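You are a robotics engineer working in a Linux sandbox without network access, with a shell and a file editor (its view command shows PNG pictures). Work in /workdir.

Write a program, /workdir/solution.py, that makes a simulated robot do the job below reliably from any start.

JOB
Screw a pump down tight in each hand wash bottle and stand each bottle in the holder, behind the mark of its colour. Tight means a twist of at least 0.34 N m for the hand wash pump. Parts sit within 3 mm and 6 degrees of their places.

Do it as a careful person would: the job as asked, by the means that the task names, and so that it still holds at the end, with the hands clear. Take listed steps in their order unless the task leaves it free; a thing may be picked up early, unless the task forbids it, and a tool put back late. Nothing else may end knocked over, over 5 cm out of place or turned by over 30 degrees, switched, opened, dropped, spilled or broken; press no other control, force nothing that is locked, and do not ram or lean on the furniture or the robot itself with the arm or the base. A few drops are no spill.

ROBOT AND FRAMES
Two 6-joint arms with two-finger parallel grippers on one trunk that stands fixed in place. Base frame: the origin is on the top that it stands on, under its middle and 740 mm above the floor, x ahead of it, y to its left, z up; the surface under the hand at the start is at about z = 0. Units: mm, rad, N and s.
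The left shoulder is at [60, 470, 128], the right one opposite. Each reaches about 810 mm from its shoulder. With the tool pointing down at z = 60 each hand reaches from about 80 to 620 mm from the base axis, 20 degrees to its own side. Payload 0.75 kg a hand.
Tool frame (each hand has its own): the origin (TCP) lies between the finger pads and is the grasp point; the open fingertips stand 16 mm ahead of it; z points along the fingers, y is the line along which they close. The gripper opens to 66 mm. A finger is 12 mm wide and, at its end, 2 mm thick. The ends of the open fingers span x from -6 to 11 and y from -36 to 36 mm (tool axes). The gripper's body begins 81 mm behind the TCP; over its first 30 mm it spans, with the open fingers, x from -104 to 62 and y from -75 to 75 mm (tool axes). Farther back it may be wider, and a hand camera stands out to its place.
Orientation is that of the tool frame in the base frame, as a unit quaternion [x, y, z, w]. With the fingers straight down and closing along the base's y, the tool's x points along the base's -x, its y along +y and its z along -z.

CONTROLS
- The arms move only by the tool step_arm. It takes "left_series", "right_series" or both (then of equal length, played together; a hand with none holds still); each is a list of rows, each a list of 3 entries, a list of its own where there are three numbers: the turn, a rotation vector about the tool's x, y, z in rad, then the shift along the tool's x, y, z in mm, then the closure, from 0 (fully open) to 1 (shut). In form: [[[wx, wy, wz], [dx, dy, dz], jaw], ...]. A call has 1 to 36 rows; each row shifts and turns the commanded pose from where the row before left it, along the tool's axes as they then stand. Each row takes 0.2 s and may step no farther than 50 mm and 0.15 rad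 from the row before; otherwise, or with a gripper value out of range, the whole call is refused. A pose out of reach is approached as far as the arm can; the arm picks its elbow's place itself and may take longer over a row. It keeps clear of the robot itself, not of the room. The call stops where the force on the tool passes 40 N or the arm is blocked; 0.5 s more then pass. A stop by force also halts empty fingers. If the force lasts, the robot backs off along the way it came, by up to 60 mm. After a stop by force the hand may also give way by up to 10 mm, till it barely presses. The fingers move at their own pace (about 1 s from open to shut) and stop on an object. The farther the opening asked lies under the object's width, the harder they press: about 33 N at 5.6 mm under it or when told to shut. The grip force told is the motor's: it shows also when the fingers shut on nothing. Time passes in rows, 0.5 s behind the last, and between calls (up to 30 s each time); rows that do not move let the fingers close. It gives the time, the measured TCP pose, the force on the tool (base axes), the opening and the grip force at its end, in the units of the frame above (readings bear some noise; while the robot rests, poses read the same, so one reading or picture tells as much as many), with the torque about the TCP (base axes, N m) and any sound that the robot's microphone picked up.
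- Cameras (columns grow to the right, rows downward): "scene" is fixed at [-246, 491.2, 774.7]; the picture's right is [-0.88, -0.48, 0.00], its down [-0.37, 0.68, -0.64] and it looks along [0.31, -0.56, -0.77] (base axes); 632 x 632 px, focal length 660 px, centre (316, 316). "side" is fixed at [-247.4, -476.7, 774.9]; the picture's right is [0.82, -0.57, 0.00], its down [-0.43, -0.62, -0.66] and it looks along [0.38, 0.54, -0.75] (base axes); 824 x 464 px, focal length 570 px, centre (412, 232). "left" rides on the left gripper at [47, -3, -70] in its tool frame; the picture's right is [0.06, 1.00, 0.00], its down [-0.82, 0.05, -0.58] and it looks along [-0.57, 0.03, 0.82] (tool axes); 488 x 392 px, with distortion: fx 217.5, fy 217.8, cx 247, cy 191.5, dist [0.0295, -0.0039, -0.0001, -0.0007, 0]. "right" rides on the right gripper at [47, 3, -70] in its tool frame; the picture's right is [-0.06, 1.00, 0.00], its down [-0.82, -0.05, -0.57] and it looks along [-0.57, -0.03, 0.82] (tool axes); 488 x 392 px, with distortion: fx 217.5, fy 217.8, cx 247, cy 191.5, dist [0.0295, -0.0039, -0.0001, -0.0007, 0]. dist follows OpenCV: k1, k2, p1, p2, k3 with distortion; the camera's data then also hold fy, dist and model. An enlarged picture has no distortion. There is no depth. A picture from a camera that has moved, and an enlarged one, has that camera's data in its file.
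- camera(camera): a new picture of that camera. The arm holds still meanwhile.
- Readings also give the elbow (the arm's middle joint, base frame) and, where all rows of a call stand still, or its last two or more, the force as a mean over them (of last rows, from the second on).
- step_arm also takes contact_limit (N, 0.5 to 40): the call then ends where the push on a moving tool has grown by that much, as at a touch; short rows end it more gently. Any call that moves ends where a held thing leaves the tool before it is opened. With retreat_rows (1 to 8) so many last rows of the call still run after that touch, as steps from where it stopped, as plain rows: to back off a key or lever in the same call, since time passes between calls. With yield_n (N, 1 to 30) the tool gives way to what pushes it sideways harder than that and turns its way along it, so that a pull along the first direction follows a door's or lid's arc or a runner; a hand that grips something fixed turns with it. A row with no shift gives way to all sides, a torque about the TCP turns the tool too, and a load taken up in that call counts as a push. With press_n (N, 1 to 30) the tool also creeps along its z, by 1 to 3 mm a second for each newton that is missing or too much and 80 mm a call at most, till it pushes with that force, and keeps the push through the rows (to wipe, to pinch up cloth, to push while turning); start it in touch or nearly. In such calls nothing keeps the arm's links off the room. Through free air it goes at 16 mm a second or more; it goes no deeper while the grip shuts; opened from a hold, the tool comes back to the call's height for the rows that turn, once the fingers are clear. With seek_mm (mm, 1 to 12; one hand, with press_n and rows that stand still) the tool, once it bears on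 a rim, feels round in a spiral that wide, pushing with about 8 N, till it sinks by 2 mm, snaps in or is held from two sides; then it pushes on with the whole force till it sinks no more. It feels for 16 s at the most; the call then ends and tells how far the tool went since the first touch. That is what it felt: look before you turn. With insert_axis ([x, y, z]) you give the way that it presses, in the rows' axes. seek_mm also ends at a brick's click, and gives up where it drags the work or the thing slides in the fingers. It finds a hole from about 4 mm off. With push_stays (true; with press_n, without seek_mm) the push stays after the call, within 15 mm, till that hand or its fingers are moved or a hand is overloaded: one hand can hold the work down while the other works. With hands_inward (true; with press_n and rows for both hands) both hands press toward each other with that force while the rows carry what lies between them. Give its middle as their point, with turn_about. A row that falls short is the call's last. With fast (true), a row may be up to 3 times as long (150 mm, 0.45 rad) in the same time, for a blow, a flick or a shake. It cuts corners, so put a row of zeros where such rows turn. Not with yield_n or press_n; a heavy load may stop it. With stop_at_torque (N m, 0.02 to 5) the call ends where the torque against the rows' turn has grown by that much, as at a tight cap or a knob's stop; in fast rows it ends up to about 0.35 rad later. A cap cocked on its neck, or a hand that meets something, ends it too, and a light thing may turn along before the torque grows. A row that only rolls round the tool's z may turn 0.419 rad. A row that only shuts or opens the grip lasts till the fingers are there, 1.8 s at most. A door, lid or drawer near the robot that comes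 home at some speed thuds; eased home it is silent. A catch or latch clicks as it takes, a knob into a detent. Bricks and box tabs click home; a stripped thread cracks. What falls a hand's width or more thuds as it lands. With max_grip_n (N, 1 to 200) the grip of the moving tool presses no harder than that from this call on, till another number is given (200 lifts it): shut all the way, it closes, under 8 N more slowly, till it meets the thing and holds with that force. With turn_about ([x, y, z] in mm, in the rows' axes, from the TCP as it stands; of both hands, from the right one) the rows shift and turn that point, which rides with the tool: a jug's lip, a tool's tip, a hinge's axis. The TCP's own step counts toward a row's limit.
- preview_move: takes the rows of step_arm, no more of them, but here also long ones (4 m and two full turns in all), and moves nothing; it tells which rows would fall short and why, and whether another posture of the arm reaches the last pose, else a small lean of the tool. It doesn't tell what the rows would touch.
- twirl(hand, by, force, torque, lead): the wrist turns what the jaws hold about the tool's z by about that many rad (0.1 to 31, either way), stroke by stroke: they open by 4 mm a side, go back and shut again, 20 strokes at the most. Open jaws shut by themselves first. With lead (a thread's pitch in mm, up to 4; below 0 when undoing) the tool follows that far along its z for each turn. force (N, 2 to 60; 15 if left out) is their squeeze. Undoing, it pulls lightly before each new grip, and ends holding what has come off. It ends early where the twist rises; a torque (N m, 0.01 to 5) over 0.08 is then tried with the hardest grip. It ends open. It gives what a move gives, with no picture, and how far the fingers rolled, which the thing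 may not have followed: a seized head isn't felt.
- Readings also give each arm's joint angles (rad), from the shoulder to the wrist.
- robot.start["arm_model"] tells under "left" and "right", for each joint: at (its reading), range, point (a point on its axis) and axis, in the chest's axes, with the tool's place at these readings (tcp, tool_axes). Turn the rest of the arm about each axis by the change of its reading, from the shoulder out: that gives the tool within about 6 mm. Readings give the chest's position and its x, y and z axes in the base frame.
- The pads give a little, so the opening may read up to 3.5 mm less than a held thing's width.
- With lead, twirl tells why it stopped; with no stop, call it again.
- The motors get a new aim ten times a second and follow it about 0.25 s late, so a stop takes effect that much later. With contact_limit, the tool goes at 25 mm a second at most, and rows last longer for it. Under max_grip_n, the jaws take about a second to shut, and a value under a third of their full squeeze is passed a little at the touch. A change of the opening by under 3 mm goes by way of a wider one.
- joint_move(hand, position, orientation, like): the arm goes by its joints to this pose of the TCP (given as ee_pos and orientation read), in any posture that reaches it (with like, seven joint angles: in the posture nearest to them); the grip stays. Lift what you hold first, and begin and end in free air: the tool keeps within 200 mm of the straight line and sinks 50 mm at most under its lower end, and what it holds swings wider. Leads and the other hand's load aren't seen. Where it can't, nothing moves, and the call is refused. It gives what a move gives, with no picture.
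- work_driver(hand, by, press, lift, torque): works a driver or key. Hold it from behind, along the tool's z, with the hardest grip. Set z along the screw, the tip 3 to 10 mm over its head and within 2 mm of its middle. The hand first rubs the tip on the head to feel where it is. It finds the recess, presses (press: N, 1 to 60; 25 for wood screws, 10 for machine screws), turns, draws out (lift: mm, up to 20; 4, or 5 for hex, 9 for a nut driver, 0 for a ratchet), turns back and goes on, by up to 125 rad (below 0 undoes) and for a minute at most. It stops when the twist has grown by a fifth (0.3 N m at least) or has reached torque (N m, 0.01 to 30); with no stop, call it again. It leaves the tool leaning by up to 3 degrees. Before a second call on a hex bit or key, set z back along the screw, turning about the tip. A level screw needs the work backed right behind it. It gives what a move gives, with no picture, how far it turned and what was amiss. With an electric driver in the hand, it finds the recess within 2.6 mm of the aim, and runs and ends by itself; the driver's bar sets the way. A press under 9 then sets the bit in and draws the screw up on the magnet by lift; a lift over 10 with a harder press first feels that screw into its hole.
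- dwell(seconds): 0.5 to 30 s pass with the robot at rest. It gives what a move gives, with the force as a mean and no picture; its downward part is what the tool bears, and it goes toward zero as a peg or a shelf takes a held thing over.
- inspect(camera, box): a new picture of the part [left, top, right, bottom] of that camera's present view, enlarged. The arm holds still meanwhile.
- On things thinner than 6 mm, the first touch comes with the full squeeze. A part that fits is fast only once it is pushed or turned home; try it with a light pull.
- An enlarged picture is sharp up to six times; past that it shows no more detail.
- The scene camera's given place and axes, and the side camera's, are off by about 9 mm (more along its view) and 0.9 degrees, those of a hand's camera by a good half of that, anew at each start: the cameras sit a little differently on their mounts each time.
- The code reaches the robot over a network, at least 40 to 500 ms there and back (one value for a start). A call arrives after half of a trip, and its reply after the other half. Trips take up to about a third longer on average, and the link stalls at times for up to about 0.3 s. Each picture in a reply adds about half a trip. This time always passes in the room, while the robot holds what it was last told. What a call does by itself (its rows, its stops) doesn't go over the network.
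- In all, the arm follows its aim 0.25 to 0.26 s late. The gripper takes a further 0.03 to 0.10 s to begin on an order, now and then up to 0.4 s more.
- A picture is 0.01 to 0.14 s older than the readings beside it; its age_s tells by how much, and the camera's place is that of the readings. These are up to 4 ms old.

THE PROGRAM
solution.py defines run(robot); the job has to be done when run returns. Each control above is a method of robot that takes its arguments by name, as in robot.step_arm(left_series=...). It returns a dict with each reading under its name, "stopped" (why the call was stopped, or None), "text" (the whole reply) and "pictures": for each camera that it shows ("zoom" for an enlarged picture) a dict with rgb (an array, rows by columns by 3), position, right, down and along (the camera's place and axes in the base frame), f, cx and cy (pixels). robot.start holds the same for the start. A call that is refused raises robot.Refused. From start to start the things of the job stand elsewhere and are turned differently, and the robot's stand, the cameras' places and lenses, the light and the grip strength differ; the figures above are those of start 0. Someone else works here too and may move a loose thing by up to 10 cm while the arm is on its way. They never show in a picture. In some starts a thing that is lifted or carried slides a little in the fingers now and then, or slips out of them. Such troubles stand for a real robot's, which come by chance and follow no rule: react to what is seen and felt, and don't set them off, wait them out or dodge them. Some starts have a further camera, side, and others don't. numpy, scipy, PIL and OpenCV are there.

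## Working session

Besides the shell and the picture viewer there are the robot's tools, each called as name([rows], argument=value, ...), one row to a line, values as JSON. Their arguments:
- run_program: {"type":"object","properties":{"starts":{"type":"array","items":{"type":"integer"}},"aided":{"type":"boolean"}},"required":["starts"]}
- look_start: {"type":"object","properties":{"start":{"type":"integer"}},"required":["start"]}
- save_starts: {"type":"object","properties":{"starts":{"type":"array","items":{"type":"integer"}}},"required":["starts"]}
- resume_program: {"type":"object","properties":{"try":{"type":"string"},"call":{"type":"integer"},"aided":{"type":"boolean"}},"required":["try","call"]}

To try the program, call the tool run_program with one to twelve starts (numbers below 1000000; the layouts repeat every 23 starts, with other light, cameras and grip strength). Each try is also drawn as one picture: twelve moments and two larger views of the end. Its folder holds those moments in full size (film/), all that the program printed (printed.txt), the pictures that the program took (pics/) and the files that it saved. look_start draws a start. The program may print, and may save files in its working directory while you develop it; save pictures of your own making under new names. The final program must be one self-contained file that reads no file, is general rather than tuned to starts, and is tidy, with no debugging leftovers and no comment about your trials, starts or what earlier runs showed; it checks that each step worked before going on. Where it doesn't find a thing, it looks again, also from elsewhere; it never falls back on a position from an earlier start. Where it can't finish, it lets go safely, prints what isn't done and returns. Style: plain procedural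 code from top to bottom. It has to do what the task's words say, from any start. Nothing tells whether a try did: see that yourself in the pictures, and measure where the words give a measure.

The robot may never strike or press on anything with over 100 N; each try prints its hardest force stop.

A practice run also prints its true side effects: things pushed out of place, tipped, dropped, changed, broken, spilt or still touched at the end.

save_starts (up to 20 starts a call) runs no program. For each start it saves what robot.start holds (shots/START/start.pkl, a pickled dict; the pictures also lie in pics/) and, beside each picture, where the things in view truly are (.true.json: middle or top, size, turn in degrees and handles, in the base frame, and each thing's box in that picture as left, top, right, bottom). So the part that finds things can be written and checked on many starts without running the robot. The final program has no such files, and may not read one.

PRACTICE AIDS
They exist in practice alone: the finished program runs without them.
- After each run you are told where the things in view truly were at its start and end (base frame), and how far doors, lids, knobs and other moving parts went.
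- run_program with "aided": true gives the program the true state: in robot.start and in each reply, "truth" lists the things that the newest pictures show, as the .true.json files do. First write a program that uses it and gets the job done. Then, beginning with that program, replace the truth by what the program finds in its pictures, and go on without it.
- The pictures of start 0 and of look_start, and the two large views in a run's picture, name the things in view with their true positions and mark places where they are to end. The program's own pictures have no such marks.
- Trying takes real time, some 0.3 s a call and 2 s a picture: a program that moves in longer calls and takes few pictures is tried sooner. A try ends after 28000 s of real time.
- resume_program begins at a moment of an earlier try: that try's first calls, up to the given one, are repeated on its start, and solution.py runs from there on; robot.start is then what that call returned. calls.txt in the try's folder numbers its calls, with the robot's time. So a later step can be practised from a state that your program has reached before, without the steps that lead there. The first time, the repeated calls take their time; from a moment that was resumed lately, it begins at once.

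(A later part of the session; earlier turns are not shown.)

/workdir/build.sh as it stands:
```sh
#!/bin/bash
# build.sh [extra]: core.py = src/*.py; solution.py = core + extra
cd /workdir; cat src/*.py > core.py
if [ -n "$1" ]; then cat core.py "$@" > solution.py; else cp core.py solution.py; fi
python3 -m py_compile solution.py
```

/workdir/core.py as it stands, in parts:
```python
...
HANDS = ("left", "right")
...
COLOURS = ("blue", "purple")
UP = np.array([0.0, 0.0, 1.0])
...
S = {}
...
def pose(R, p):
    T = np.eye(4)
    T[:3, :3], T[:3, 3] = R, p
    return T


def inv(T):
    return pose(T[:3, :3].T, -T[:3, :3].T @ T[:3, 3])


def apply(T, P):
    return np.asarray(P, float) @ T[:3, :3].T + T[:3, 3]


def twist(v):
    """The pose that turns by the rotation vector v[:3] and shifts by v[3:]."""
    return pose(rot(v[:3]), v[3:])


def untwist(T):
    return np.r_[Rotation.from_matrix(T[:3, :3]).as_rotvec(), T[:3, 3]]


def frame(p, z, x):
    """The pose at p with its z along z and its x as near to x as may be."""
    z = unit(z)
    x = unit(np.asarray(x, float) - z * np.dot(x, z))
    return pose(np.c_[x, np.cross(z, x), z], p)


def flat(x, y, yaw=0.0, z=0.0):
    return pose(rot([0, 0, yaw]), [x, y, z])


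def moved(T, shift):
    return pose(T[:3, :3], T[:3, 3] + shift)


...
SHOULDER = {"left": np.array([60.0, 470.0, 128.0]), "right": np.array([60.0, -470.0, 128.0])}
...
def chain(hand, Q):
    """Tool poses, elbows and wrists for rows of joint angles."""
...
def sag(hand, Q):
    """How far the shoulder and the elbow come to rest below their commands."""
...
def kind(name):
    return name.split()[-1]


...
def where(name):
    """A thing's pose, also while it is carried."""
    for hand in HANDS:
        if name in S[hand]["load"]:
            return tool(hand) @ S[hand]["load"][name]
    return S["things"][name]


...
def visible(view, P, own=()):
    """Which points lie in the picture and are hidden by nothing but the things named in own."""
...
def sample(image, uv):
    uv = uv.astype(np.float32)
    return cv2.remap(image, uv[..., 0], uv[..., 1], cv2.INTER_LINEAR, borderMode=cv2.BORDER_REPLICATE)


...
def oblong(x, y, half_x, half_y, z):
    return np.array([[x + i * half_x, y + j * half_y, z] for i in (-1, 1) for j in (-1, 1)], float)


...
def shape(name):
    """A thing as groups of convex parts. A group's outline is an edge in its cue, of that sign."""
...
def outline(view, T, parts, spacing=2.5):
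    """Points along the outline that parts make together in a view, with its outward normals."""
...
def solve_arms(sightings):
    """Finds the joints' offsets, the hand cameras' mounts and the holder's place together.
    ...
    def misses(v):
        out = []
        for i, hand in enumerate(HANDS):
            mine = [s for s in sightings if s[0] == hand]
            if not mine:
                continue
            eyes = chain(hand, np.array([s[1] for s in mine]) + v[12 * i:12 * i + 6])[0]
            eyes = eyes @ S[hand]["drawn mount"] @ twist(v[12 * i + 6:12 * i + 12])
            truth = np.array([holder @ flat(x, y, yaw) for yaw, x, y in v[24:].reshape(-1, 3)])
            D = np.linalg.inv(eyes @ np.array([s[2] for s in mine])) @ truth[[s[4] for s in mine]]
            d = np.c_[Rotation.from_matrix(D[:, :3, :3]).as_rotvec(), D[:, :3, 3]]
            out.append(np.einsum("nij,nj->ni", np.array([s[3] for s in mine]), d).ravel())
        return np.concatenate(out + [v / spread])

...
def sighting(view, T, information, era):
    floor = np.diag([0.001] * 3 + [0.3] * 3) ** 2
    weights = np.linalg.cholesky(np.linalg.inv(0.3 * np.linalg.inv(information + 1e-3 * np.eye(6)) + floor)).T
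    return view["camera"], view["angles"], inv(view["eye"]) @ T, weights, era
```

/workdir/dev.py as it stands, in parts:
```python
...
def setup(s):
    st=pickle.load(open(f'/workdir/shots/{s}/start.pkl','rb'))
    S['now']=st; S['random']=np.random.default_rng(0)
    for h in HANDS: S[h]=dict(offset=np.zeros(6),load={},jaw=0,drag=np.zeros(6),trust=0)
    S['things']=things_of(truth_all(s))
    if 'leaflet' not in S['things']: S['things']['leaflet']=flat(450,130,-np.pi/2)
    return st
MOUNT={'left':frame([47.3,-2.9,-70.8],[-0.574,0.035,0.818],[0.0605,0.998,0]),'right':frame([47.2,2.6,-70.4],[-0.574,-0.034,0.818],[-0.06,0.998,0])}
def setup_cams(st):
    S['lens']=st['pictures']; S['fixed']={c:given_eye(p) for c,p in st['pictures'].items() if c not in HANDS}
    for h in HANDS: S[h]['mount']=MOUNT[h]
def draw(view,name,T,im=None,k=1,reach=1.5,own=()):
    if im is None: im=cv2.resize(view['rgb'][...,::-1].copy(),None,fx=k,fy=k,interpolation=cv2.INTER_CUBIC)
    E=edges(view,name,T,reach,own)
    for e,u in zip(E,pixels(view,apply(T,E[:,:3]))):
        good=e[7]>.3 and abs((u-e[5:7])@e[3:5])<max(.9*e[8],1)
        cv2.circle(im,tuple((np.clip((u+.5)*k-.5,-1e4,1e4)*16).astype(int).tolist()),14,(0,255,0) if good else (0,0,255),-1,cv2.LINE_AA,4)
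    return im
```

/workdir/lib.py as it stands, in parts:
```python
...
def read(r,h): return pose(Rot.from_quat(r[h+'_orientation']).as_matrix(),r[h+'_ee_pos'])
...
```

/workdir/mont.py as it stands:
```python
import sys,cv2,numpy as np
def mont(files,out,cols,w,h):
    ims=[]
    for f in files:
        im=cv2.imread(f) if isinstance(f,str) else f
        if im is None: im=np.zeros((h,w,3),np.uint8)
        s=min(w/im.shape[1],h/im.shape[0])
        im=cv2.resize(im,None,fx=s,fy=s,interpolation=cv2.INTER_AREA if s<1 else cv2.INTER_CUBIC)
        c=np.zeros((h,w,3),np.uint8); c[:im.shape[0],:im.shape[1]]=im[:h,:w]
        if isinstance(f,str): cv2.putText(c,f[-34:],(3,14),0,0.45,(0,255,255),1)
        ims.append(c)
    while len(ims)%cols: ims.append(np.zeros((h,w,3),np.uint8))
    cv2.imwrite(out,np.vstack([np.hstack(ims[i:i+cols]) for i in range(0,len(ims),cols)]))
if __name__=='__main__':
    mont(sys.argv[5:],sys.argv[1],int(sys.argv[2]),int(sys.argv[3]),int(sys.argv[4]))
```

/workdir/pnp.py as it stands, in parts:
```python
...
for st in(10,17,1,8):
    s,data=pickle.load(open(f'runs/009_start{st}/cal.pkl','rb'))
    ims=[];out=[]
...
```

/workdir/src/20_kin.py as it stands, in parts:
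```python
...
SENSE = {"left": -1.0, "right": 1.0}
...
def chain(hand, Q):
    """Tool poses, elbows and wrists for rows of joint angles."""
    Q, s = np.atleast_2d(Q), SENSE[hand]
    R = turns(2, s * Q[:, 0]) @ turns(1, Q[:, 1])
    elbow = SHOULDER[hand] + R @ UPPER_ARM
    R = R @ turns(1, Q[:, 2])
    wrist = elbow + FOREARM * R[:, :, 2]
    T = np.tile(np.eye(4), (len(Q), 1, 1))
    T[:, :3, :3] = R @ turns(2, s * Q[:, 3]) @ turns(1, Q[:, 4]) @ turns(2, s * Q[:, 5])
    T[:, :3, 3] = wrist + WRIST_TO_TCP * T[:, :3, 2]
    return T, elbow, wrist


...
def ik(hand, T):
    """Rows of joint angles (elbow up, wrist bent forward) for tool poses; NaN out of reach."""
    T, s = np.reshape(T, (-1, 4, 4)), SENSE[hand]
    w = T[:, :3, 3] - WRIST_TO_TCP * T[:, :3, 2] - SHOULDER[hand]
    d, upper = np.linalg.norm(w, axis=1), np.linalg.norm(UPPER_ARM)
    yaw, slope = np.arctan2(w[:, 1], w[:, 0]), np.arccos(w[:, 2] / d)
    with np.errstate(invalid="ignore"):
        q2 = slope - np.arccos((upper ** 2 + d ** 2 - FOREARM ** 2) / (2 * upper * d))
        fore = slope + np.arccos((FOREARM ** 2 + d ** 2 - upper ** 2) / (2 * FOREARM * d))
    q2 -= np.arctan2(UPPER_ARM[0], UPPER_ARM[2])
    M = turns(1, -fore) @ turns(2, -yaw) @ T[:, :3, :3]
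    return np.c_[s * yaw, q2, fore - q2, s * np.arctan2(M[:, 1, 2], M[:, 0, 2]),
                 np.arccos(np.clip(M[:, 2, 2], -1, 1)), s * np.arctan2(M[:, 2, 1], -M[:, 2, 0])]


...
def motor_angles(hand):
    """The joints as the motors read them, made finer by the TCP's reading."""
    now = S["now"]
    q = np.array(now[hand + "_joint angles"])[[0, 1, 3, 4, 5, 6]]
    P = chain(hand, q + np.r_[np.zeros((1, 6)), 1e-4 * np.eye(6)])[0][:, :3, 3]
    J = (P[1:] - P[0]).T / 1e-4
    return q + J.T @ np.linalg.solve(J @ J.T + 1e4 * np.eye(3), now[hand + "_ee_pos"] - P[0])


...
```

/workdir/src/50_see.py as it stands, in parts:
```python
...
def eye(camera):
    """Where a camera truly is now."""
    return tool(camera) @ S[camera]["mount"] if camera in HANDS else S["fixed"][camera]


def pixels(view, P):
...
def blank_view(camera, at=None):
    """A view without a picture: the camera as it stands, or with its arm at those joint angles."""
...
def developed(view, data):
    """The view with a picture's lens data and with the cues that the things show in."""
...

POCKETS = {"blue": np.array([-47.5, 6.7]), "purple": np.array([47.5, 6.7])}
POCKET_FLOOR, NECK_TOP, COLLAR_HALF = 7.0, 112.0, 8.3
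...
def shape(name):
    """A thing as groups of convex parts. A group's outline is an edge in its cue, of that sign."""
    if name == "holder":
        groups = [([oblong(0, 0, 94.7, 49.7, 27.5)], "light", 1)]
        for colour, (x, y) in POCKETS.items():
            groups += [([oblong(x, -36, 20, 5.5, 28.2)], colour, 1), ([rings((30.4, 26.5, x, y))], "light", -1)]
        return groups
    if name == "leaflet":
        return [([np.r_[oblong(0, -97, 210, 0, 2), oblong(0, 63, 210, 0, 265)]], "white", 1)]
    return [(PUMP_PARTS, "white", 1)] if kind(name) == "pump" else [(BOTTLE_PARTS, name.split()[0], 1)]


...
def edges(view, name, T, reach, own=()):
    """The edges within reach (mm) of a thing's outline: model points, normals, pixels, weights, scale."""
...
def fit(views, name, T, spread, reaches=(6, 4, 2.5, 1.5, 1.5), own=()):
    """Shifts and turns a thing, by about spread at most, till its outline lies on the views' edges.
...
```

```bash
cd /workdir && sed -i 's/\[-47.5, 6.7\]/[-47.5, 6.3]/; s/\[47.5, 6.7\]/[47.5, 6.3]/; s/oblong(x, -36, 20, 5.5, 28.2)/oblong(x, -36.4, 19.9, 5.35, 28.3)/' src/50_see.py && ./build.sh && cat > t.py <<'E'
from dev import *
ALL={}
for st in (10,17,1,8):
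    s,data=pickle.load(open(f'runs/009_start{st}/cal.pkl','rb'))
    setup(st); setup_cams(s); sg=[]; V=[]
    for h in HANDS: S[h]['drawn mount']=MOUNT[h]
    for d in data:
        S['now']=d['r']; v=developed(blank_view(d['h']),d['p'])
        H=flat(*d['H']['centre'][:2],np.radians(d['H']['yaw']))
        T,sh,n,A=fit([v],'holder',H,[.1]*3+[30]*3,(20,14,9,6,4,2.5,1.5,1.5))
        if sh>0.6: sg.append(sighting(v,T,A,0)); V.append((v,T,0))
    sg.sort(key=lambda s:s[0]); t=time.time(); r=solve_arms(sg)
    print(st,round(time.time()-t,1),np.median(r),r.max(),untwist(inv(H)@S['things']['holder']))
    for h in HANDS: print('  ',S[h]['offset']*1e3,untwist(inv(MOUNT[h])@S[h]['mount'])*[57,57,57,1,1,1])
    ALL[st]=dict(H=H,Hf=S['things']['holder'],arm={h:(S[h]['offset'],S[h]['mount']) for h in HANDS},V=[(v['camera'],v['angles'],edges(v,'holder',T,1.5)) for v,T,e in V],lens={k:v[k] for k in('f','fy','cx','cy','dist')})
pickle.dump(ALL,open('all.pkl','wb'))
E
python3 t.py; cat > t2.py <<'E'
from dev import *
ALL=pickle.load(open('all.pkl','rb'))
for h in HANDS: S[h]={}
def model(X,p):
    X=X.copy(); top=X[:,2]==27.5; mark=np.isclose(X[:,2],28.3); pk=np.isclose(X[:,2],26.5); sx=np.sign(X[:,0])
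    X[top]=X[top]*[1+p[0]/94.7,1+p[1]/49.7,1]+[0,0,p[2]]
    c=np.c_[47.5*sx,-36.4+0*sx,28.3+0*sx]; X[mark]=(c+(X-c)*[1+p[3]/20,1+p[4]/5.5,1]+np.c_[p[5]*sx,p[6]+0*sx,p[7]+0*sx])[mark]
    c=np.c_[47.5*sx,6.3+0*sx,26.5+0*sx]; X[pk]=(c+(X-c)*(1+p[8]/30.4)+np.c_[p[9]*sx,p[10]+0*sx,p[11]+0*sx])[pk]
    return X
for feat in ('','m','mf','mg','mb','mgb'):
  for st,D in ALL.items():
    G={}
    for h in HANDS:
        V=[v for v in D['V'] if v[0]==h]; G[h]=(np.array([v[1] for v in V]),np.vstack([v[2][::2] for v in V]),np.concatenate([np.full(len(v[2][::2]),i) for i,v in enumerate(V)]))
    def res(v):
        out=[]
        for i,h in enumerate(HANDS):
            Q,E,ix=G[h]; a=v[15+24*i:39+24*i]; q=Q+D['arm'][h][0]+a[:6]
            if 'g' in feat: sg=sag(h,Q); q=q+sg*np.r_[0,a[12:14],0,0,0]*50
            C=chain(h,q)[0]@D['arm'][h][1]@twist(a[6:12])
            if 'b' in feat: C=pose(np.eye(3),SHOULDER[h])@twist(np.r_[a[14:16],0,a[16:19]])@pose(np.eye(3),-SHOULDER[h])@C
            M=np.linalg.inv(C)@D['Hf']@flat(v[1],v[2],v[0]); X=model(E[:,:3],v[3:15]) if 'm' in feat else E[:,:3]
            Pc=np.einsum('nij,nj->ni',M[ix,:3,:3],X)+M[ix,:3,3]
            L=dict(D['lens'],eye=np.eye(4))
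            if 'f' in feat: L['f']=L['f']+a[19]; L['fy']=L['fy']+a[19]; L['cx']=L['cx']+a[20]; L['cy']=L['cy']+a[21]
            out.append(((pixels(L,Pc)-E[:,5:7])*E[:,3:5]).sum(1)*E[:,7])
        return np.concatenate(out+[v/sig*.3])
    sig=np.r_[.05,20,20,[1]*12,([.03]*6+[.01]*3+[5]*3+[.01]*2+[.01]*2+[3]*3+[2]*5)*2]
    sol=least_squares(res,np.zeros(63),loss='cauchy',f_scale=.5,x_scale=sig,max_nfev=12); v=sol.x
    print(feat,st,'%.0f %.3f'%(sol.cost,np.median(np.abs(sol.fun))),untwist(inv(D['H'])@D['Hf']@flat(v[1],v[2],v[0]))[2:5]*[57,1,1],v[3:15] if feat=='m' else np.r_[v[27:37]*([1e3]*4+[1]*6),v[51:61]*([1e3]*4+[1]*6)].round(1) if feat else '',flush=True)
E
time python3 t2.py
```

```text
10 1.0 1.2986191799880749 3.0774585461348347 [ 0.    0.   -0.01 -1.32 -5.28  0.  ]
   [ 14.1   10.34   3.83 -33.97   5.16  -7.54] [-0.03 -0.11 -0.06 -0.25 -2.97 -4.86]
   [  5.96  -2.07   5.83 -15.94  11.01 -10.23] [-0.16  0.02 -0.03  2.22  1.77  4.12]
17 1.1 0.969033019630281 1.9813635484007057 [ 0.    0.   -0.01 -1.66 -2.44  0.  ]
   [ 11.06  -1.08   2.5  -28.32   3.02 -25.64] [-0.05  0.07  0.13 -1.49  0.33 -1.63]
   [  8.29  -1.93   4.28 -10.02 -10.12  -0.27] [-0.27 -0.03 -0.06  4.26 -0.59 -5.2 ]
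1 1.3 1.4008869273595452 2.612387777492377 [ 0.    0.   -0.    1.88 -2.94  0.  ]
   [-24.46  -2.58   5.35  40.48  -0.17 -47.94] [ 0.35 -0.46 -0.21  3.38  3.26 -6.13]
   [-31.39 -11.07   7.69  74.82   6.25  71.13] [ -0.74   0.08   0.23  -2.67   5.21 -10.57]
8 0.7 0.9193044860119606 1.7682397553610094 [ 0.    0.   -0.01  0.53 -0.88  0.  ]
   [  1.33  -0.39   4.76  10.89 -15.58  14.83] [ 0.09 -0.01 -0.08  4.09 -2.3   5.43]
   [-8.83  1.    2.16 17.05  7.51 47.58] [-0.62 -0.22 -0.01 -2.86  2.03  1.72]
 10 552 0.281 [-0.03 -1.24 -5.94] 
 17 514 0.249 [-0.32 -1.57 -2.51] 
 1 598 0.297 [-0.06  1.31 -3.08] 
 8 521 0.266 [-0.59  0.64  0.25] 
m 10 442 0.229 [ 0.01 -1.15 -5.31] [ 0.07  0.15 -1.14  0.02  0.05  0.09 -0.57 -0.76 -0.   -0.03 -0.48 -0.82]
m 17 425 0.204 [-0.31 -1.56 -1.94] [ 0.18  0.1   0.12  0.1   0.04  0.2  -0.59  0.05  0.07  0.15 -0.42  0.21]
m 1 485 0.243 [ 0.04  1.14 -2.35] [-0.27 -0.01 -1.83 -0.04  0.01 -0.1  -0.69 -1.82 -0.08 -0.19 -0.28 -1.57]
m 8 421 0.201 [-0.59  0.6   0.77] [ 0.14  0.11 -0.92 -0.07 -0.04 -0.01 -0.5  -0.76 -0.07 -0.   -0.48 -0.79]
mf 10 428 0.223 [-0.01 -1.14 -5.33] [-0.  -0.   0.   0.  -0.   0.  -0.   1.3  0.8  0.3 -0.   0.  -0.  -0.   0.  -0.   0.   0.7  0.4  0.8]
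mf 17 413 0.199 [-0.33 -1.59 -1.95] [ 0.   0.   0.  -0.  -0.   0.  -0.   0.3  0.3  0.5  0.  -0.   0.  -0.   0.  -0.  -0.   0.1  1.   0.6]
mf 1 468 0.238 [ 0.02  1.14 -2.23] [-0.   0.   0.   0.  -0.   0.   0.   0.7  1.2 -0.  -0.   0.   0.   0.  -0.   0.   0.   0.7  1.   0.3]
mf 8 415 0.198 [-0.6   0.6   0.82] [ 0.  -0.   0.   0.   0.  -0.  -0.   0.7  0.4  0.4 -0.  -0.   0.   0.   0.   0.   0.   0.3  0.6  0.4]
mg 10 426 0.224 [-0.   -1.08 -5.04] [ -2.8  -5.7   0.   -0.   -0.   -0.    0.   -0.    0.    0.   -3.5 -14.2   0.    0.    0.    0.    0.    0.    0.    0. ]
mg 17 403 0.192 [-0.32 -1.22 -1.12] [-5.9 -2.   0.   0.   0.  -0.  -0.  -0.  -0.   0.  -1.7 -0.7  0.   0.   0.   0.   0.   0.   0.   0. ]
mg 1 457 0.234 [ 0.01  1.5  -1.13] [ 7.2  1.4  0.  -0.  -0.   0.  -0.   0.  -0.  -0.   4.3 -9.8  0.   0.   0.   0.   0.   0.   0.   0. ]
mg 8 416 0.197 [-0.6   0.71  0.6 ] [-0.7 -4.7  0.   0.  -0.  -0.   0.   0.  -0.   0.   0.7 -5.   0.   0.   0.   0.   0.   0.   0.   0. ]
mb 10 372 0.197 [-0.1  -1.   -3.75] [  0.   -0.    6.  -14.9  -0.   -1.    1.9   0.    0.   -0.   -0.   -0.   -4.2   3.6  -0.    1.    0.8   0.    0.    0. ]
mb 17 390 0.184 [-0.29 -1.52 -1.06] [-0.  -0.   4.8  7.3 -0.  -1.   0.3 -0.   0.   0.  -0.  -0.  -2.3  2.8 -0.   1.   1.1  0.   0.   0. ]
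mb 1 344 0.182 [-0.07  1.57  1.4 ] [-0.   0.  -1.9 -5.3  0.   3.   0.4 -0.  -0.  -0.   0.   0.  -2.4  1.1  0.1 -2.9  0.4  0.   0.   0. ]
mb 8 412 0.198 [-0.58  0.5   0.4 ] [-0.   0.   4.2 -1.6 -0.   0.2  1.   0.   0.  -0.   0.  -0.  -0.9 -1.1 -0.  -0.2  0.8  0.   0.   0. ]
mgb 10 367 0.195 [-0.11 -1.05 -3.83] [ -0.3  -6.7   6.  -15.   -0.   -1.    1.8  -0.    0.    0.   -1.1 -12.8  -3.1   2.8  -0.    1.    0.7   0.    0.    0. ]
mgb 17 387 0.181 [-0.3  -1.35 -0.96] [-2.5 -2.1  3.4  6.3 -0.  -0.8  0.5 -0.   0.   0.  -0.3  0.  -2.   2.7 -0.   0.9  1.1  0.   0.   0. ]
mgb 1 342 0.182 [-0.08  1.44  1.4 ] [-1.4 -4.5 -2.3 -5.9  0.   3.   0.4  0.  -0.   0.  -0.3 -5.5 -2.2  0.9  0.1 -3.   0.3  0.   0.   0. ]
mgb 8 409 0.196 [-0.59  0.6   0.42] [-0.4 -4.   4.2 -1.6 -0.   0.1  1.   0.  -0.   0.   0.3 -5.2 -1.3 -1.5 -0.  -0.1  0.5  0.   0.   0. ]
real	1m48.994s
user	2m22.256s
sys	0m0.629s
```

```bash
cd /workdir && sed -i 's/\[-47.5, 6.3\]/[-47.5, 5.85]/; s/\[47.5, 6.3\]/[47.5, 5.85]/; s/oblong(x, -36.4, 19.9, 5.35, 28.3)/oblong(x, -37, 19.9, 5.4, 28.0)/; s/oblong(0, 0, 94.7, 49.7, 27.5)/oblong(0, 0, 94.75, 49.8, 27.5)/' src/50_see.py && python3 - <<'E'
p='/workdir/src/20_kin.py'; s=open(p).read()
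s=s.replace('''    return T, elbow, wrist
''','''    base = S[hand]["base"]
    return base @ T, apply(base, elbow), apply(base, wrist)
''')
s=s.replace('T, s = np.reshape(T, (-1, 4, 4)), SENSE[hand]','T, s = inv(S[hand]["base"]) @ np.reshape(T, (-1, 4, 4)), SENSE[hand]')
s=s.replace('''    return q + J.T @ np.linalg.solve(J @ J.T + 1e4 * np.eye(3), now[hand + "_ee_pos"] - P[0])''','''    miss = apply(S[hand]["base"], now[hand + "_ee_pos"]) - P[0]
    return q + J.T @ np.linalg.solve(J @ J.T + 1e4 * np.eye(3), miss)''')
open(p,'w').write(s)
p='/workdir/dev.py'; s=open(p).read()
s=s.replace("dict(offset=np.zeros(6),","dict(base=np.eye(4),offset=np.zeros(6),")
s=s.replace("MOUNT={'left'","MOUNT0={'left'")
open(p,'w').write(s)
E
cat > src/60_cal.py <<'E'
# ---------------------------------------------------------------- learning where the hands truly are

# Where each hand's camera is meant to sit in the tool's frame.
MOUNT = {"left": frame([47.3, -2.9, -70.8], [-0.574, 0.035, 0.818], [0.0605, 0.998, 0]),
         "right": frame([47.2, 2.6, -70.4], [-0.574, -0.034, 0.818], [-0.0605, 0.998, 0])}
# How far an arm may be off: its joints' zeros, its camera's mount and its foot.
ARM_SPREAD = np.r_[0.02, 0.012, 0.012, 0.05, 0.015, 0.05, [0.01] * 3, [6.0] * 3, [0.008] * 3, [2.0] * 3]


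def set_errors(hand, v):
    foot = flat(*SHOULDER[hand][:2])
    S[hand].update(offset=v[:6], mount=MOUNT[hand] @ twist(v[6:12]), base=foot @ twist(v[12:]) @ inv(foot))


def sighting(view, T, information, era):
    """The holder as a hand saw it. era counts how often the holder had been moved by then."""
    floor = np.diag([0.001] * 3 + [0.25] * 3) ** 2
    doubt = 0.3 * np.linalg.inv(information + 1e-3 * np.eye(6)) + floor
    return dict(hand=view["camera"], angles=view["angles"], seen=inv(view["eye"]) @ T, era=era,
                weights=np.linalg.cholesky(np.linalg.inv(doubt)).T)


def solve_arms(sightings):
    """Finds both arms' errors and the holder's place together. Returns each sighting's misfit."""
    hands, Q, seen, eras, weights = (np.array([s[key] for s in sightings])
                                     for key in ("hand", "angles", "seen", "era", "weights"))
    spread = np.r_[ARM_SPREAD, ARM_SPREAD, [1, 300, 300] * (eras.max() + 1)]
    holder = S["things"]["holder"]

    def misses(v):
        eyes = np.zeros_like(seen)
        for hand, errors in zip(HANDS, v[:36].reshape(2, 18)):
            set_errors(hand, errors)
            eyes[hands == hand] = chain(hand, Q[hands == hand] + errors[:6])[0] @ S[hand]["mount"]
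        places = np.array([holder @ flat(x, y, yaw) for yaw, x, y in v[36:].reshape(-1, 3)])
        D = np.linalg.inv(eyes @ seen) @ places[eras]
        d = np.c_[Rotation.from_matrix(D[:, :3, :3]).as_rotvec(), D[:, :3, 3]]
        return np.r_[np.einsum("nij,nj->ni", weights, d).ravel(), v / spread]

    v = least_squares(misses, np.zeros(len(spread)), x_scale=spread, loss="soft_l1", max_nfev=25).x
    v = least_squares(misses, v, x_scale=spread, loss="cauchy", f_scale=2.5, max_nfev=25).x
    misfit = np.sqrt((misses(v)[:6 * len(sightings)].reshape(-1, 6) ** 2).mean(1))
    S["things"]["holder"] = holder @ flat(v[-2], v[-1], v[-3])
    return misfit


E
./build.sh; cat > t.py <<'E'
from dev import *
rng=np.random.default_rng(0)
for st in (10,17,1,8):
    s,data=pickle.load(open(f'runs/009_start{st}/cal.pkl','rb'))
    setup(st); setup_cams(s); sg=[]; V=[]
    for d in data:
        S['now']=d['r']; v=developed(blank_view(d['h']),d['p'])
        H=flat(*d['H']['centre'][:2],np.radians(d['H']['yaw']))
        T,sh,n,A=fit([v],'holder',H,[.1]*3+[30]*3,(20,14,9,6,4,2.5,1.5,1.5))
        if sh>0.6: sg.append(sighting(v,T,A,0)); V.append((v,T,0))
    t=time.time(); r=solve_arms(sg)
    print(st,round(time.time()-t,1),np.median(r),r.max(),untwist(inv(H)@S['things']['holder']))
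    for h in HANDS: print('  ',S[h]['offset']*1e3,untwist(inv(MOUNT[h])@S[h]['mount'])*[57,57,57,1,1,1],untwist(inv(flat(*SHOULDER[h][:2]))@S[h]['base']@flat(*SHOULDER[h][:2]))*([1e3]*3+[1]*3))
    tests={h:ik(h,[frame([30,sg_*220,115],-UP,[-1,0,0]),frame([30,-sg_*220,52],[-.5,-sg_*.83,-.23],-UP),frame([200,sg_*300,16],[.6,0,-.8],-UP),frame([200,0,115],-UP,[-1,0,0])])-S[h]['offset'] for h,sg_ in zip(HANDS,(1,-1))}
    ref={h:chain(h,tests[h]+S[h]['offset'])[0] for h in HANDS}
    for n in (6,9,12):
        e=[]
        for k in range(4):
            sub=[x for h in HANDS for x in rng.choice([y for y in sg if y['hand']==h],n,replace=False)]
            solve_arms(sub)
            e+=[(chain(h,tests[h]+S[h]['offset'])[0]-ref[h])[:,:3,3] for h in HANDS]
        print('   n',n,np.sqrt((np.array(e)**2).mean(0)).ravel())
E
python3 t.py
```

```text
10 1.6 0.7020884683757902 1.9526613393675485 [ 0.    0.    0.   -1.58 -4.75  0.  ]
   [  9.43  10.07   6.84 -31.51   4.09  -5.38] [-0.02 -0.24 -0.15  0.35 -3.17 -4.67] [  4.84 -16.92  -1.45  -0.04  -0.51   1.39]
   [  5.23  -7.7    7.42 -17.27  11.58 -15.17] [-0.22  0.02 -0.05  2.16  1.46  3.98] [-4.05  0.42  0.83  0.04  0.51  0.02]
   n 6 [0.7  0.49 0.39 1.43 0.49 0.53 0.48 0.51 0.4  1.14 0.39 0.2 ]
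   n 9 [0.21 0.36 0.31 0.53 0.42 0.36 0.28 0.48 0.27 0.35 0.29 0.27]
   n 12 [0.13 0.14 0.3  0.5  0.13 0.47 0.13 0.28 0.33 0.22 0.14 0.52]
17 1.6 0.7367944954312406 1.8953213647398366 [ 0.    0.   -0.01 -1.25 -0.79  0.  ]
   [  6.86  -3.82   2.31 -29.03   4.64 -28.22] [-0.05  0.05  0.12 -1.42  0.76 -2.36] [ 2.96  1.75 -1.08 -0.02 -0.96 -0.13]
   [  4.7   -0.67   5.   -10.98  -9.77  -2.92] [-0.36 -0.08 -0.1   4.53 -0.66 -5.94] [ 0.88 -1.14  0.75  0.02  0.96 -0.01]
   n 6 [0.53 0.45 0.51 1.17 0.37 0.58 0.47 0.35 0.22 0.97 0.16 0.35]
   n 9 [0.24 0.17 0.27 0.54 0.3  0.36 0.18 0.16 0.19 0.34 0.14 0.23]
   n 12 [0.16 0.19 0.29 0.34 0.19 0.3  0.11 0.24 0.23 0.26 0.18 0.25]
1 2.1 0.7793646701828756 1.5082389370395872 [ 0.    0.   -0.    1.89  1.4   0.  ]
   [-11.91   2.25   1.61  42.04   0.06 -37.65] [ 0.37 -0.51 -0.26  3.58  3.41 -6.17] [-1.   -2.55  1.82 -0.07  2.66  0.08]
   [-20.61  -5.42  -0.46  75.13   9.87  78.22] [ -0.79   0.02   0.2   -2.32   5.58 -11.67] [-0.41  2.63 -2.88  0.07 -2.66  0.23]
   n 6 [0.39 0.44 0.59 0.78 0.41 0.47 0.31 0.51 0.55 0.63 0.32 0.39]
   n 9 [0.4  0.38 0.45 0.94 0.31 0.2  0.24 0.34 0.49 0.7  0.28 0.34]
   n 12 [0.24 0.34 0.27 0.44 0.37 0.45 0.21 0.45 0.19 0.35 0.29 0.23]
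8 1.5 0.7239062363559534 2.0617305828521424 [ 0.    0.   -0.01  0.27 -0.91  0.  ]
   [  1.43   0.52   3.69  11.09 -15.35  17.05] [ 0.08 -0.04 -0.11  4.24 -2.21  5.08] [ 1.61 -4.98 -0.23 -0.08  0.58  0.31]
   [-5.95  2.59  1.36 16.14  6.19 47.36] [-0.65 -0.23 -0.02 -2.92  1.63  1.89] [-0.57 -3.99 -0.94  0.08 -0.58  0.69]
   n 6 [0.54 0.38 0.74 1.24 0.4  0.73 0.41 0.55 0.57 0.91 0.29 0.64]
   n 9 [0.37 0.33 0.28 0.84 0.41 0.26 0.24 0.38 0.29 0.55 0.25 0.27]
   n 12 [0.36 0.28 0.35 0.69 0.22 0.29 0.28 0.27 0.21 0.6  0.2  0.17]
```

```bash
cd /workdir && cat > src/55_find.py <<'E'
# ---------------------------------------------------------------- finding things

# For each kind of thing: the height of its plan view, the plan's cell, the step in yaw, how far
# (turns, then shifts, in its own frame) it may be from a rough find, and the share of its outline
# that has to show.
SEARCH = {
    "holder": (27.5, 4.0, 0.1, [0.03, 0.03, 0.1, 10, 10, 3], 0.6),
    "leaflet": (8.0, 4.0, 0.05, [0.02, 0.02, 0.1, 20, 10, 5], 0.5),
    "bottle": (60.0, 3.0, 7.0, [0.005, 0.005, 0, 15, 15, 2], 0.55),
    "pump": (15.0, 2.0, 0.07, [0.03, 0.1, 0.1, 5, 1.5, 5], 0.55),
}
TABLE = np.array([[-110.0, -560.0], [600.0, 560.0]])


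def resting(name):
    """The poses in which a thing rests on the table, but for its place and yaw."""
    if kind(name) != "pump":
        return [np.eye(4)]
    return [frame([0, 0, 16], [-1, 0, 0], [0, side * np.cos(0.3), -np.sin(0.3)]) for side in (-1, 1)]


def stencil(name, T, cell):
    """Weights that add up to a thing's contrast against its surroundings, as seen from above."""
    if name == "leaflet":
        parts = [oblong(0, -85, 210, 11, 0)]
    else:
        parts = shape(name)[0][0]
    half = int(max(np.linalg.norm(apply(T, P)[:, :2], axis=1).max() for P in parts) / cell) + 8
    inside = np.zeros((2 * half + 1,) * 2, np.uint8)
    for P in parts:
        hull = cv2.convexHull((16 * (apply(T, P)[:, :2] / cell + half)).astype(np.int32))
        cv2.fillConvexPoly(inside, hull, 1, shift=4)
    away = cv2.distanceTransform(1 - inside, cv2.DIST_L2, 3)
    outside = (away > 1.2) & (away < 6)
    if name == "leaflet":
        x, y = (np.indices(inside.shape)[::-1] - half) * cell
        outside &= x * T[0, 1] + y * T[1, 1] < -78
    return (inside / inside.sum() - outside / outside.sum()).astype(np.float32)


def rough_finds(view, name, near, radius):
    """The poses, best first, at which a plan view of the table looks most like the thing."""
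    level, cell, yaw_step = SEARCH[kind(name)][:3]
    rim = radius + (260 if name == "leaflet" else 130)
    low, high = np.maximum(TABLE[0], near - rim), np.minimum(TABLE[1], near + rim)
    x, y = np.meshgrid(*(np.arange(a, b, cell) for a, b in zip(low, high)))
    P = np.dstack([x, y, np.full(x.shape, level)])
    coarse = P[1::4, 1::4]
    seen = visible(view, coarse.reshape(-1, 3), list(S["things"])).reshape(coarse.shape[:2])
    if name != "leaflet" and "leaflet" in S["things"]:
        seen &= ~behind_leaflet(view, coarse)
    seen = cv2.resize(seen.astype(np.uint8), x.shape[::-1], interpolation=cv2.INTER_NEAREST) > 0
    if seen.sum() < 100:
        return []
    uv, cue = pixels(view, P), shape(name)[0][1]
    plan, light = sample(view[cue], uv), sample(view["light"], uv)
    if cue in COLOURS:
        plan = plan / (light + 15)
        plan = (plan - np.median(plan[seen])) / 0.3
    else:
        plan = np.log((plan + 10) / (np.percentile(plan[seen], 30) + 10)) / (1.5 if cue == "white" else 1.1)
    plan = np.where(seen, np.clip(plan, 0, 1), 0.3).astype(np.float32)
    poses = [flat(0, 0, yaw) @ rest for rest in resting(name) for yaw in np.arange(0, 2 * np.pi, yaw_step)]
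    if name == "leaflet":
        poses = [T for T in poses if T[0, 1] > 0.5]
    best, which = np.full(x.shape, -1.0), np.zeros(x.shape, int)
    for k, T in enumerate(poses):
        score = cv2.filter2D(plan, -1, stencil(name, T, cell), borderType=cv2.BORDER_REPLICATE)
        which[score > best] = k
        best = np.maximum(best, score)
    best[np.hypot(x - near[0], y - near[1]) > radius] = -1
    finds = []
    while len(finds) < 4 and best.max() > 0.2:
        at = np.unravel_index(best.argmax(), best.shape)
        finds.append(moved(poses[which[at]], [x[at], y[at], 0]))
        best[np.hypot(x - x[at], y - y[at]) < 25] = -1
    if name == "holder":
        finds = [T @ flat(0, 0, yaw) for T in finds for yaw in (0, np.pi)]
    return finds


def behind_leaflet(view, P):
    """Which points the leaflet covers in a view."""
    face = apply(S["things"]["leaflet"], shape("leaflet")[0][0][0])
    hull = cv2.convexHull(pixels(view, face).astype(np.float32))[:, 0]
    sides, to = np.roll(hull, -1, 0) - hull, pixels(view, P)[..., None, :] - hull
    return (sides[:, 0] * to[..., 1] - sides[:, 1] * to[..., 0] > 0).all(-1)


def find(view, name, near=(200.0, 0.0), radius=700.0, spread=None, avoid=()):
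    """Looks for a thing on the table in one view. Returns what fit does, or None."""
    *_, usual, share = SEARCH[kind(name)]
    reaches = (7, 5, 3, 2, 1.5) if kind(name) == "pump" else (16, 11, 7, 4, 2.5, 1.5, 1.5)
    best = None
    for T in rough_finds(view, name, np.array(near[:2]), radius):
        if all(np.linalg.norm(T[:2, 3] - A[:2, 3]) > 30 for A in avoid):
            result = fit([view], name, T, usual if spread is None else spread, reaches)
            whole = sum(len(outline(view, result[0], parts)[0]) for parts, _, _ in shape(name))
            if result[1] > share and result[2] > 0.45 * whole:
                if best is None or result[1] * result[2] > 1.05 * best[1] * best[2]:
                    best = result
    return best


E
./build.sh; cat > t.py <<'E'
from dev import *
from mont import mont
ims=[]
for s in range(0,12):
    st=setup(s); setup_cams(st); TR=dict(S['things'])
    for cam in('scene','side'):
        S['things']={}
        v=developed(blank_view(cam),st['pictures'][cam]); im=v['rgb'][...,::-1].copy(); out=[]; t=time.time()
        for n in('leaflet','holder','blue bottle','purple bottle','first pump','second pump'):
            r=find(v,n,avoid=[S['things'][k] for k in S['things'] if kind(k)==kind(n)])
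            if r:
                S['things'][n]=r[0]; draw(v,n,r[0],im)
                d=min((r[0][:3,3]-T[:3,3] for k,T in TR.items() if kind(k)==kind(n)),key=np.linalg.norm)
                out.append('%s %.2f %d'%(n[:6],r[1],np.linalg.norm(d)))
            else: out.append(n[:6]+' -')
        print(s,cam,'%.1f'%(time.time()-t),' | '.join(out),flush=True); ims.append(im)
mont(ims[:12],'v/a.png',4,490,400)
E
python3 t.py
```

```text
0 scene 14.4 leafle 0.97 42 | holder 1.00 14 | blue b 0.76 5 | purple 0.79 11 | first  0.92 15 | second 0.94 9
0 side 14.6 leafle 0.71 19 | holder 1.00 7 | blue b 0.71 6 | purple 0.91 8 | first  0.89 5 | second 0.59 31
1 scene 14.7 leafle - | holder 1.00 26 | blue b 0.77 32 | purple 0.65 21 | first  0.86 17 | second 0.88 44
1 side 14.2 leafle 0.96 12 | holder 1.00 13 | blue b 0.82 11 | purple 0.82 12 | first  0.88 11 | second 0.92 12
2 scene 14.0 leafle 0.86 34 | holder 1.00 22 | blue b 0.67 20 | purple 0.77 18 | first  0.90 22 | second 0.82 20
2 side 9.7 leafle 0.98 23 | holder 1.00 6 | blue b 0.79 6 | purple 0.79 9 | first  0.91 6 | second -
3 scene 11.9 leafle 0.90 16 | holder 1.00 16 | blue b 0.69 16 | purple 0.66 13 | first  0.89 14 | second 0.87 16
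3 side 10.8 leafle 0.93 25 | holder 1.00 3 | blue b 0.79 2 | purple - | first  0.91 4 | second 0.89 4
4 scene 12.5 leafle 1.00 4 | holder 0.99 17 | blue b 0.90 12 | purple 0.98 12 | first  0.86 12 | second 0.79 5
4 side 12.4 leafle 0.99 32 | holder 0.99 17 | blue b 0.96 18 | purple 0.87 16 | first  0.91 15 | second 0.80 19
5 scene 9.8 leafle 0.97 19 | holder 1.00 13 | blue b 0.78 9 | purple 0.89 11 | first  0.85 10 | second 0.89 14
5 side 12.4 leafle 0.55 247 | holder 1.00 9 | blue b - | purple 0.73 5 | first  0.93 5 | second 0.93 9
6 scene 14.1 leafle 1.00 15 | holder 1.00 5 | blue b 0.69 3 | purple 0.85 5 | first  0.81 2 | second 0.74 8
6 side 15.0 leafle 0.99 33 | holder 0.97 9 | blue b 0.91 9 | purple 0.90 8 | first  0.88 6 | second 0.59 10
7 scene 11.3 leafle - | holder 0.97 33 | blue b 0.74 29 | purple 0.89 28 | first  0.91 39 | second 0.68 30
7 side 10.4 leafle - | holder 0.99 39 | blue b 0.87 46 | purple 0.88 41 | first  0.83 37 | second -
8 scene 14.3 leafle 0.95 28 | holder 1.00 13 | blue b 0.81 10 | purple 0.88 12 | first  0.86 12 | second 0.77 19
8 side 14.2 leafle 0.94 20 | holder 1.00 15 | blue b 0.95 15 | purple 0.74 13 | first  0.91 14 | second -
9 scene 13.9 leafle 0.94 37 | holder 1.00 23 | blue b 0.68 22 | purple 0.83 21 | first  0.92 20 | second 0.82 22
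9 side 13.2 leafle 0.95 28 | holder 1.00 11 | blue b 0.94 19 | purple 0.92 9 | first  0.91 10 | second 0.83 16
10 scene 12.2 leafle 0.95 20 | holder 1.00 24 | blue b 0.87 25 | purple 0.72 22 | first  0.90 21 | second -
10 side 12.5 leafle 0.90 23 | holder 1.00 9 | blue b 0.89 8 | purple - | first  0.82 9 | second 0.86 17
11 scene 12.6 leafle 0.93 31 | holder 1.00 34 | blue b 0.76 32 | purple 0.78 37 | first  0.88 30 | second 0.86 40
11 side 14.0 leafle 0.91 29 | holder 1.00 22 | blue b 0.77 24 | purple 0.69 20 | first  0.91 20 | second 0.92 25
```

View /workdir/v/a.png

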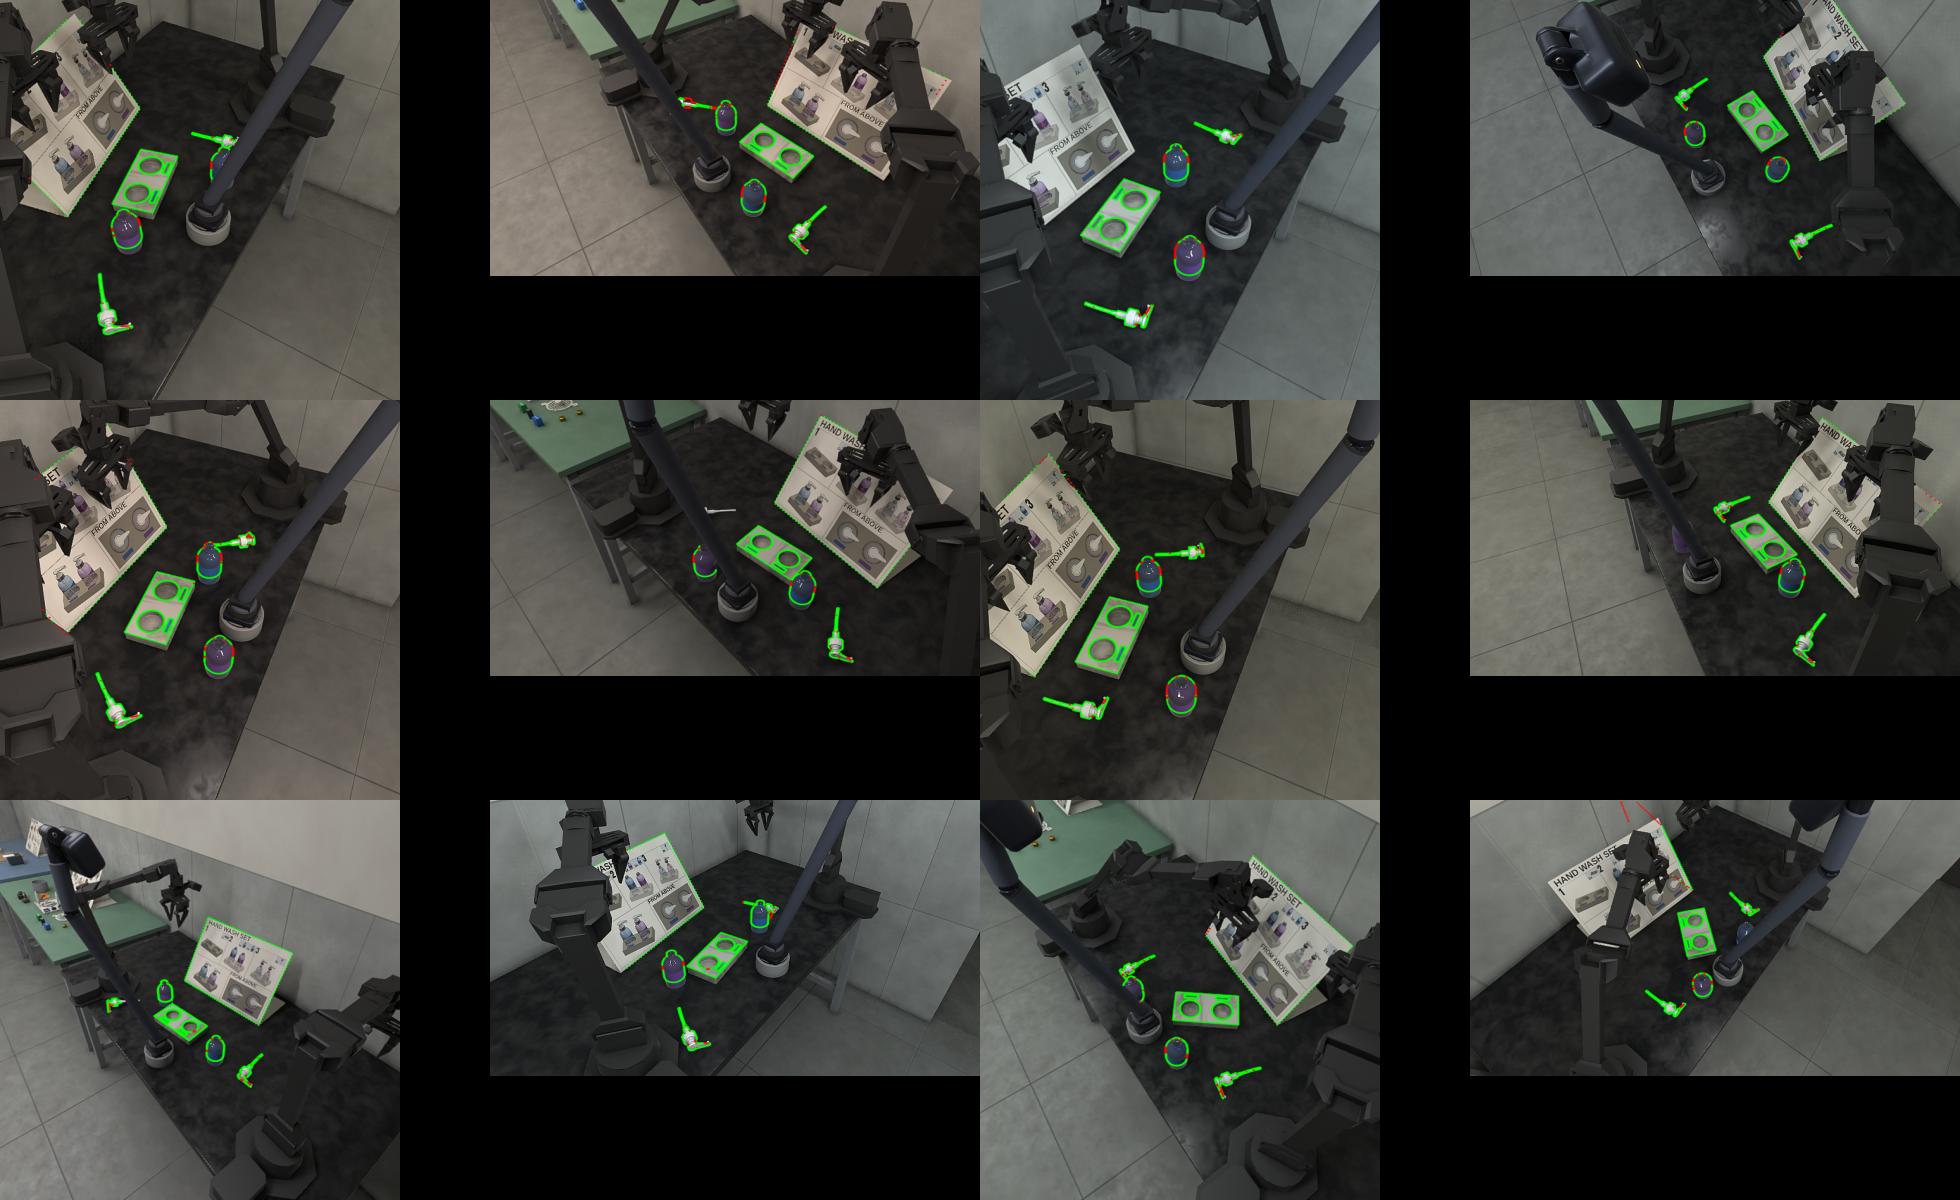

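```bash
cd /workdir && cat > t.py <<'E'
from dev import *
import cProfile,pstats
st=setup(3); setup_cams(st); S['things']={}
v=developed(blank_view('scene'),st['pictures']['scene'])
def go():
    for n in('leaflet','holder','blue bottle','first pump'):
        t=time.time(); r=find(v,n); S['things'][n]=r[0]; print(n,time.time()-t)
cProfile.run('go()','p.out'); pstats.Stats('p.out').sort_stats('cumtime').print_stats(22)
E
python3 t.py | cut -c1-150; python3 mont.py v/a.png 4 490 400 shots/7/pics/000_{scene,side,left,right}.png shots/30/pics/000_{scene,side,left,right}.png; grep -l leaflet shots/30/pics/*.true.json
```

```text
leaflet 0.652320146560669
holder 1.6741228103637695
blue bottle 0.32535648345947266
first pump 6.219266414642334
Tue Dec 22 00:27:47 2026    p.out

         393077 function calls (392421 primitive calls) in 8.871 seconds

   Ordered by: cumulative time
   List reduced from 222 to 22 due to restriction <22>

   ncalls  tottime  percall  cumtime  percall filename:lineno(function)
        1    0.000    0.000    8.871    8.871 {built-in method builtins.exec}
        1    0.000    0.000    8.871    8.871 <string>:1(<module>)
        1    0.000    0.000    8.871    8.871 /workdir/t.py:5(go)
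        4    0.001    0.000    8.871    2.218 /workdir/core.py:679(find)
        4    0.382    0.096    6.797    1.699 /workdir/core.py:630(rough_finds)
      642    5.779    0.009    5.779    0.009 {filter2D}
       20    0.097    0.005    1.994    0.100 /workdir/core.py:563(fit)
      132    0.141    0.001    1.044    0.008 /workdir/core.py:538(edges)
      408    0.177    0.000    0.585    0.001 /workdir/core.py:515(outline)
     2792    0.098    0.000    0.473    0.000 /workdir/core.py:576(misses)
      286    0.099    0.000    0.436    0.002 /workdir/core.py:611(stencil)
     4582    0.194    0.000    0.419    0.000 /workdir/core.py:396(pixels)
    13343    0.267    0.000    0.276    0.000 /workdir/core.py:45(apply)
      360    0.179    0.000    0.256    0.001 /workdir/core.py:443(visible)
      396    0.057    0.000    0.187    0.000 /workdir/core.py:54(untwist)
    16389    0.166    0.000    0.166    0.000 {method 'reduce' of 'numpy.ufunc' objects}
     5334    0.068    0.000    0.145    0.000 /workdir/core.py:41(inv)
      286    0.004    0.000    0.137    0.000 {built-in method builtins.max}
     2193    0.015    0.000    0.133    0.000 /workdir/core.py:617(<genexpr>)
     8502    0.045    0.000    0.123    0.000 /workdir/core.py:35(pose)
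     2772    0.010    0.000    0.118    0.000 /workdir/core.py:49(twist)
```

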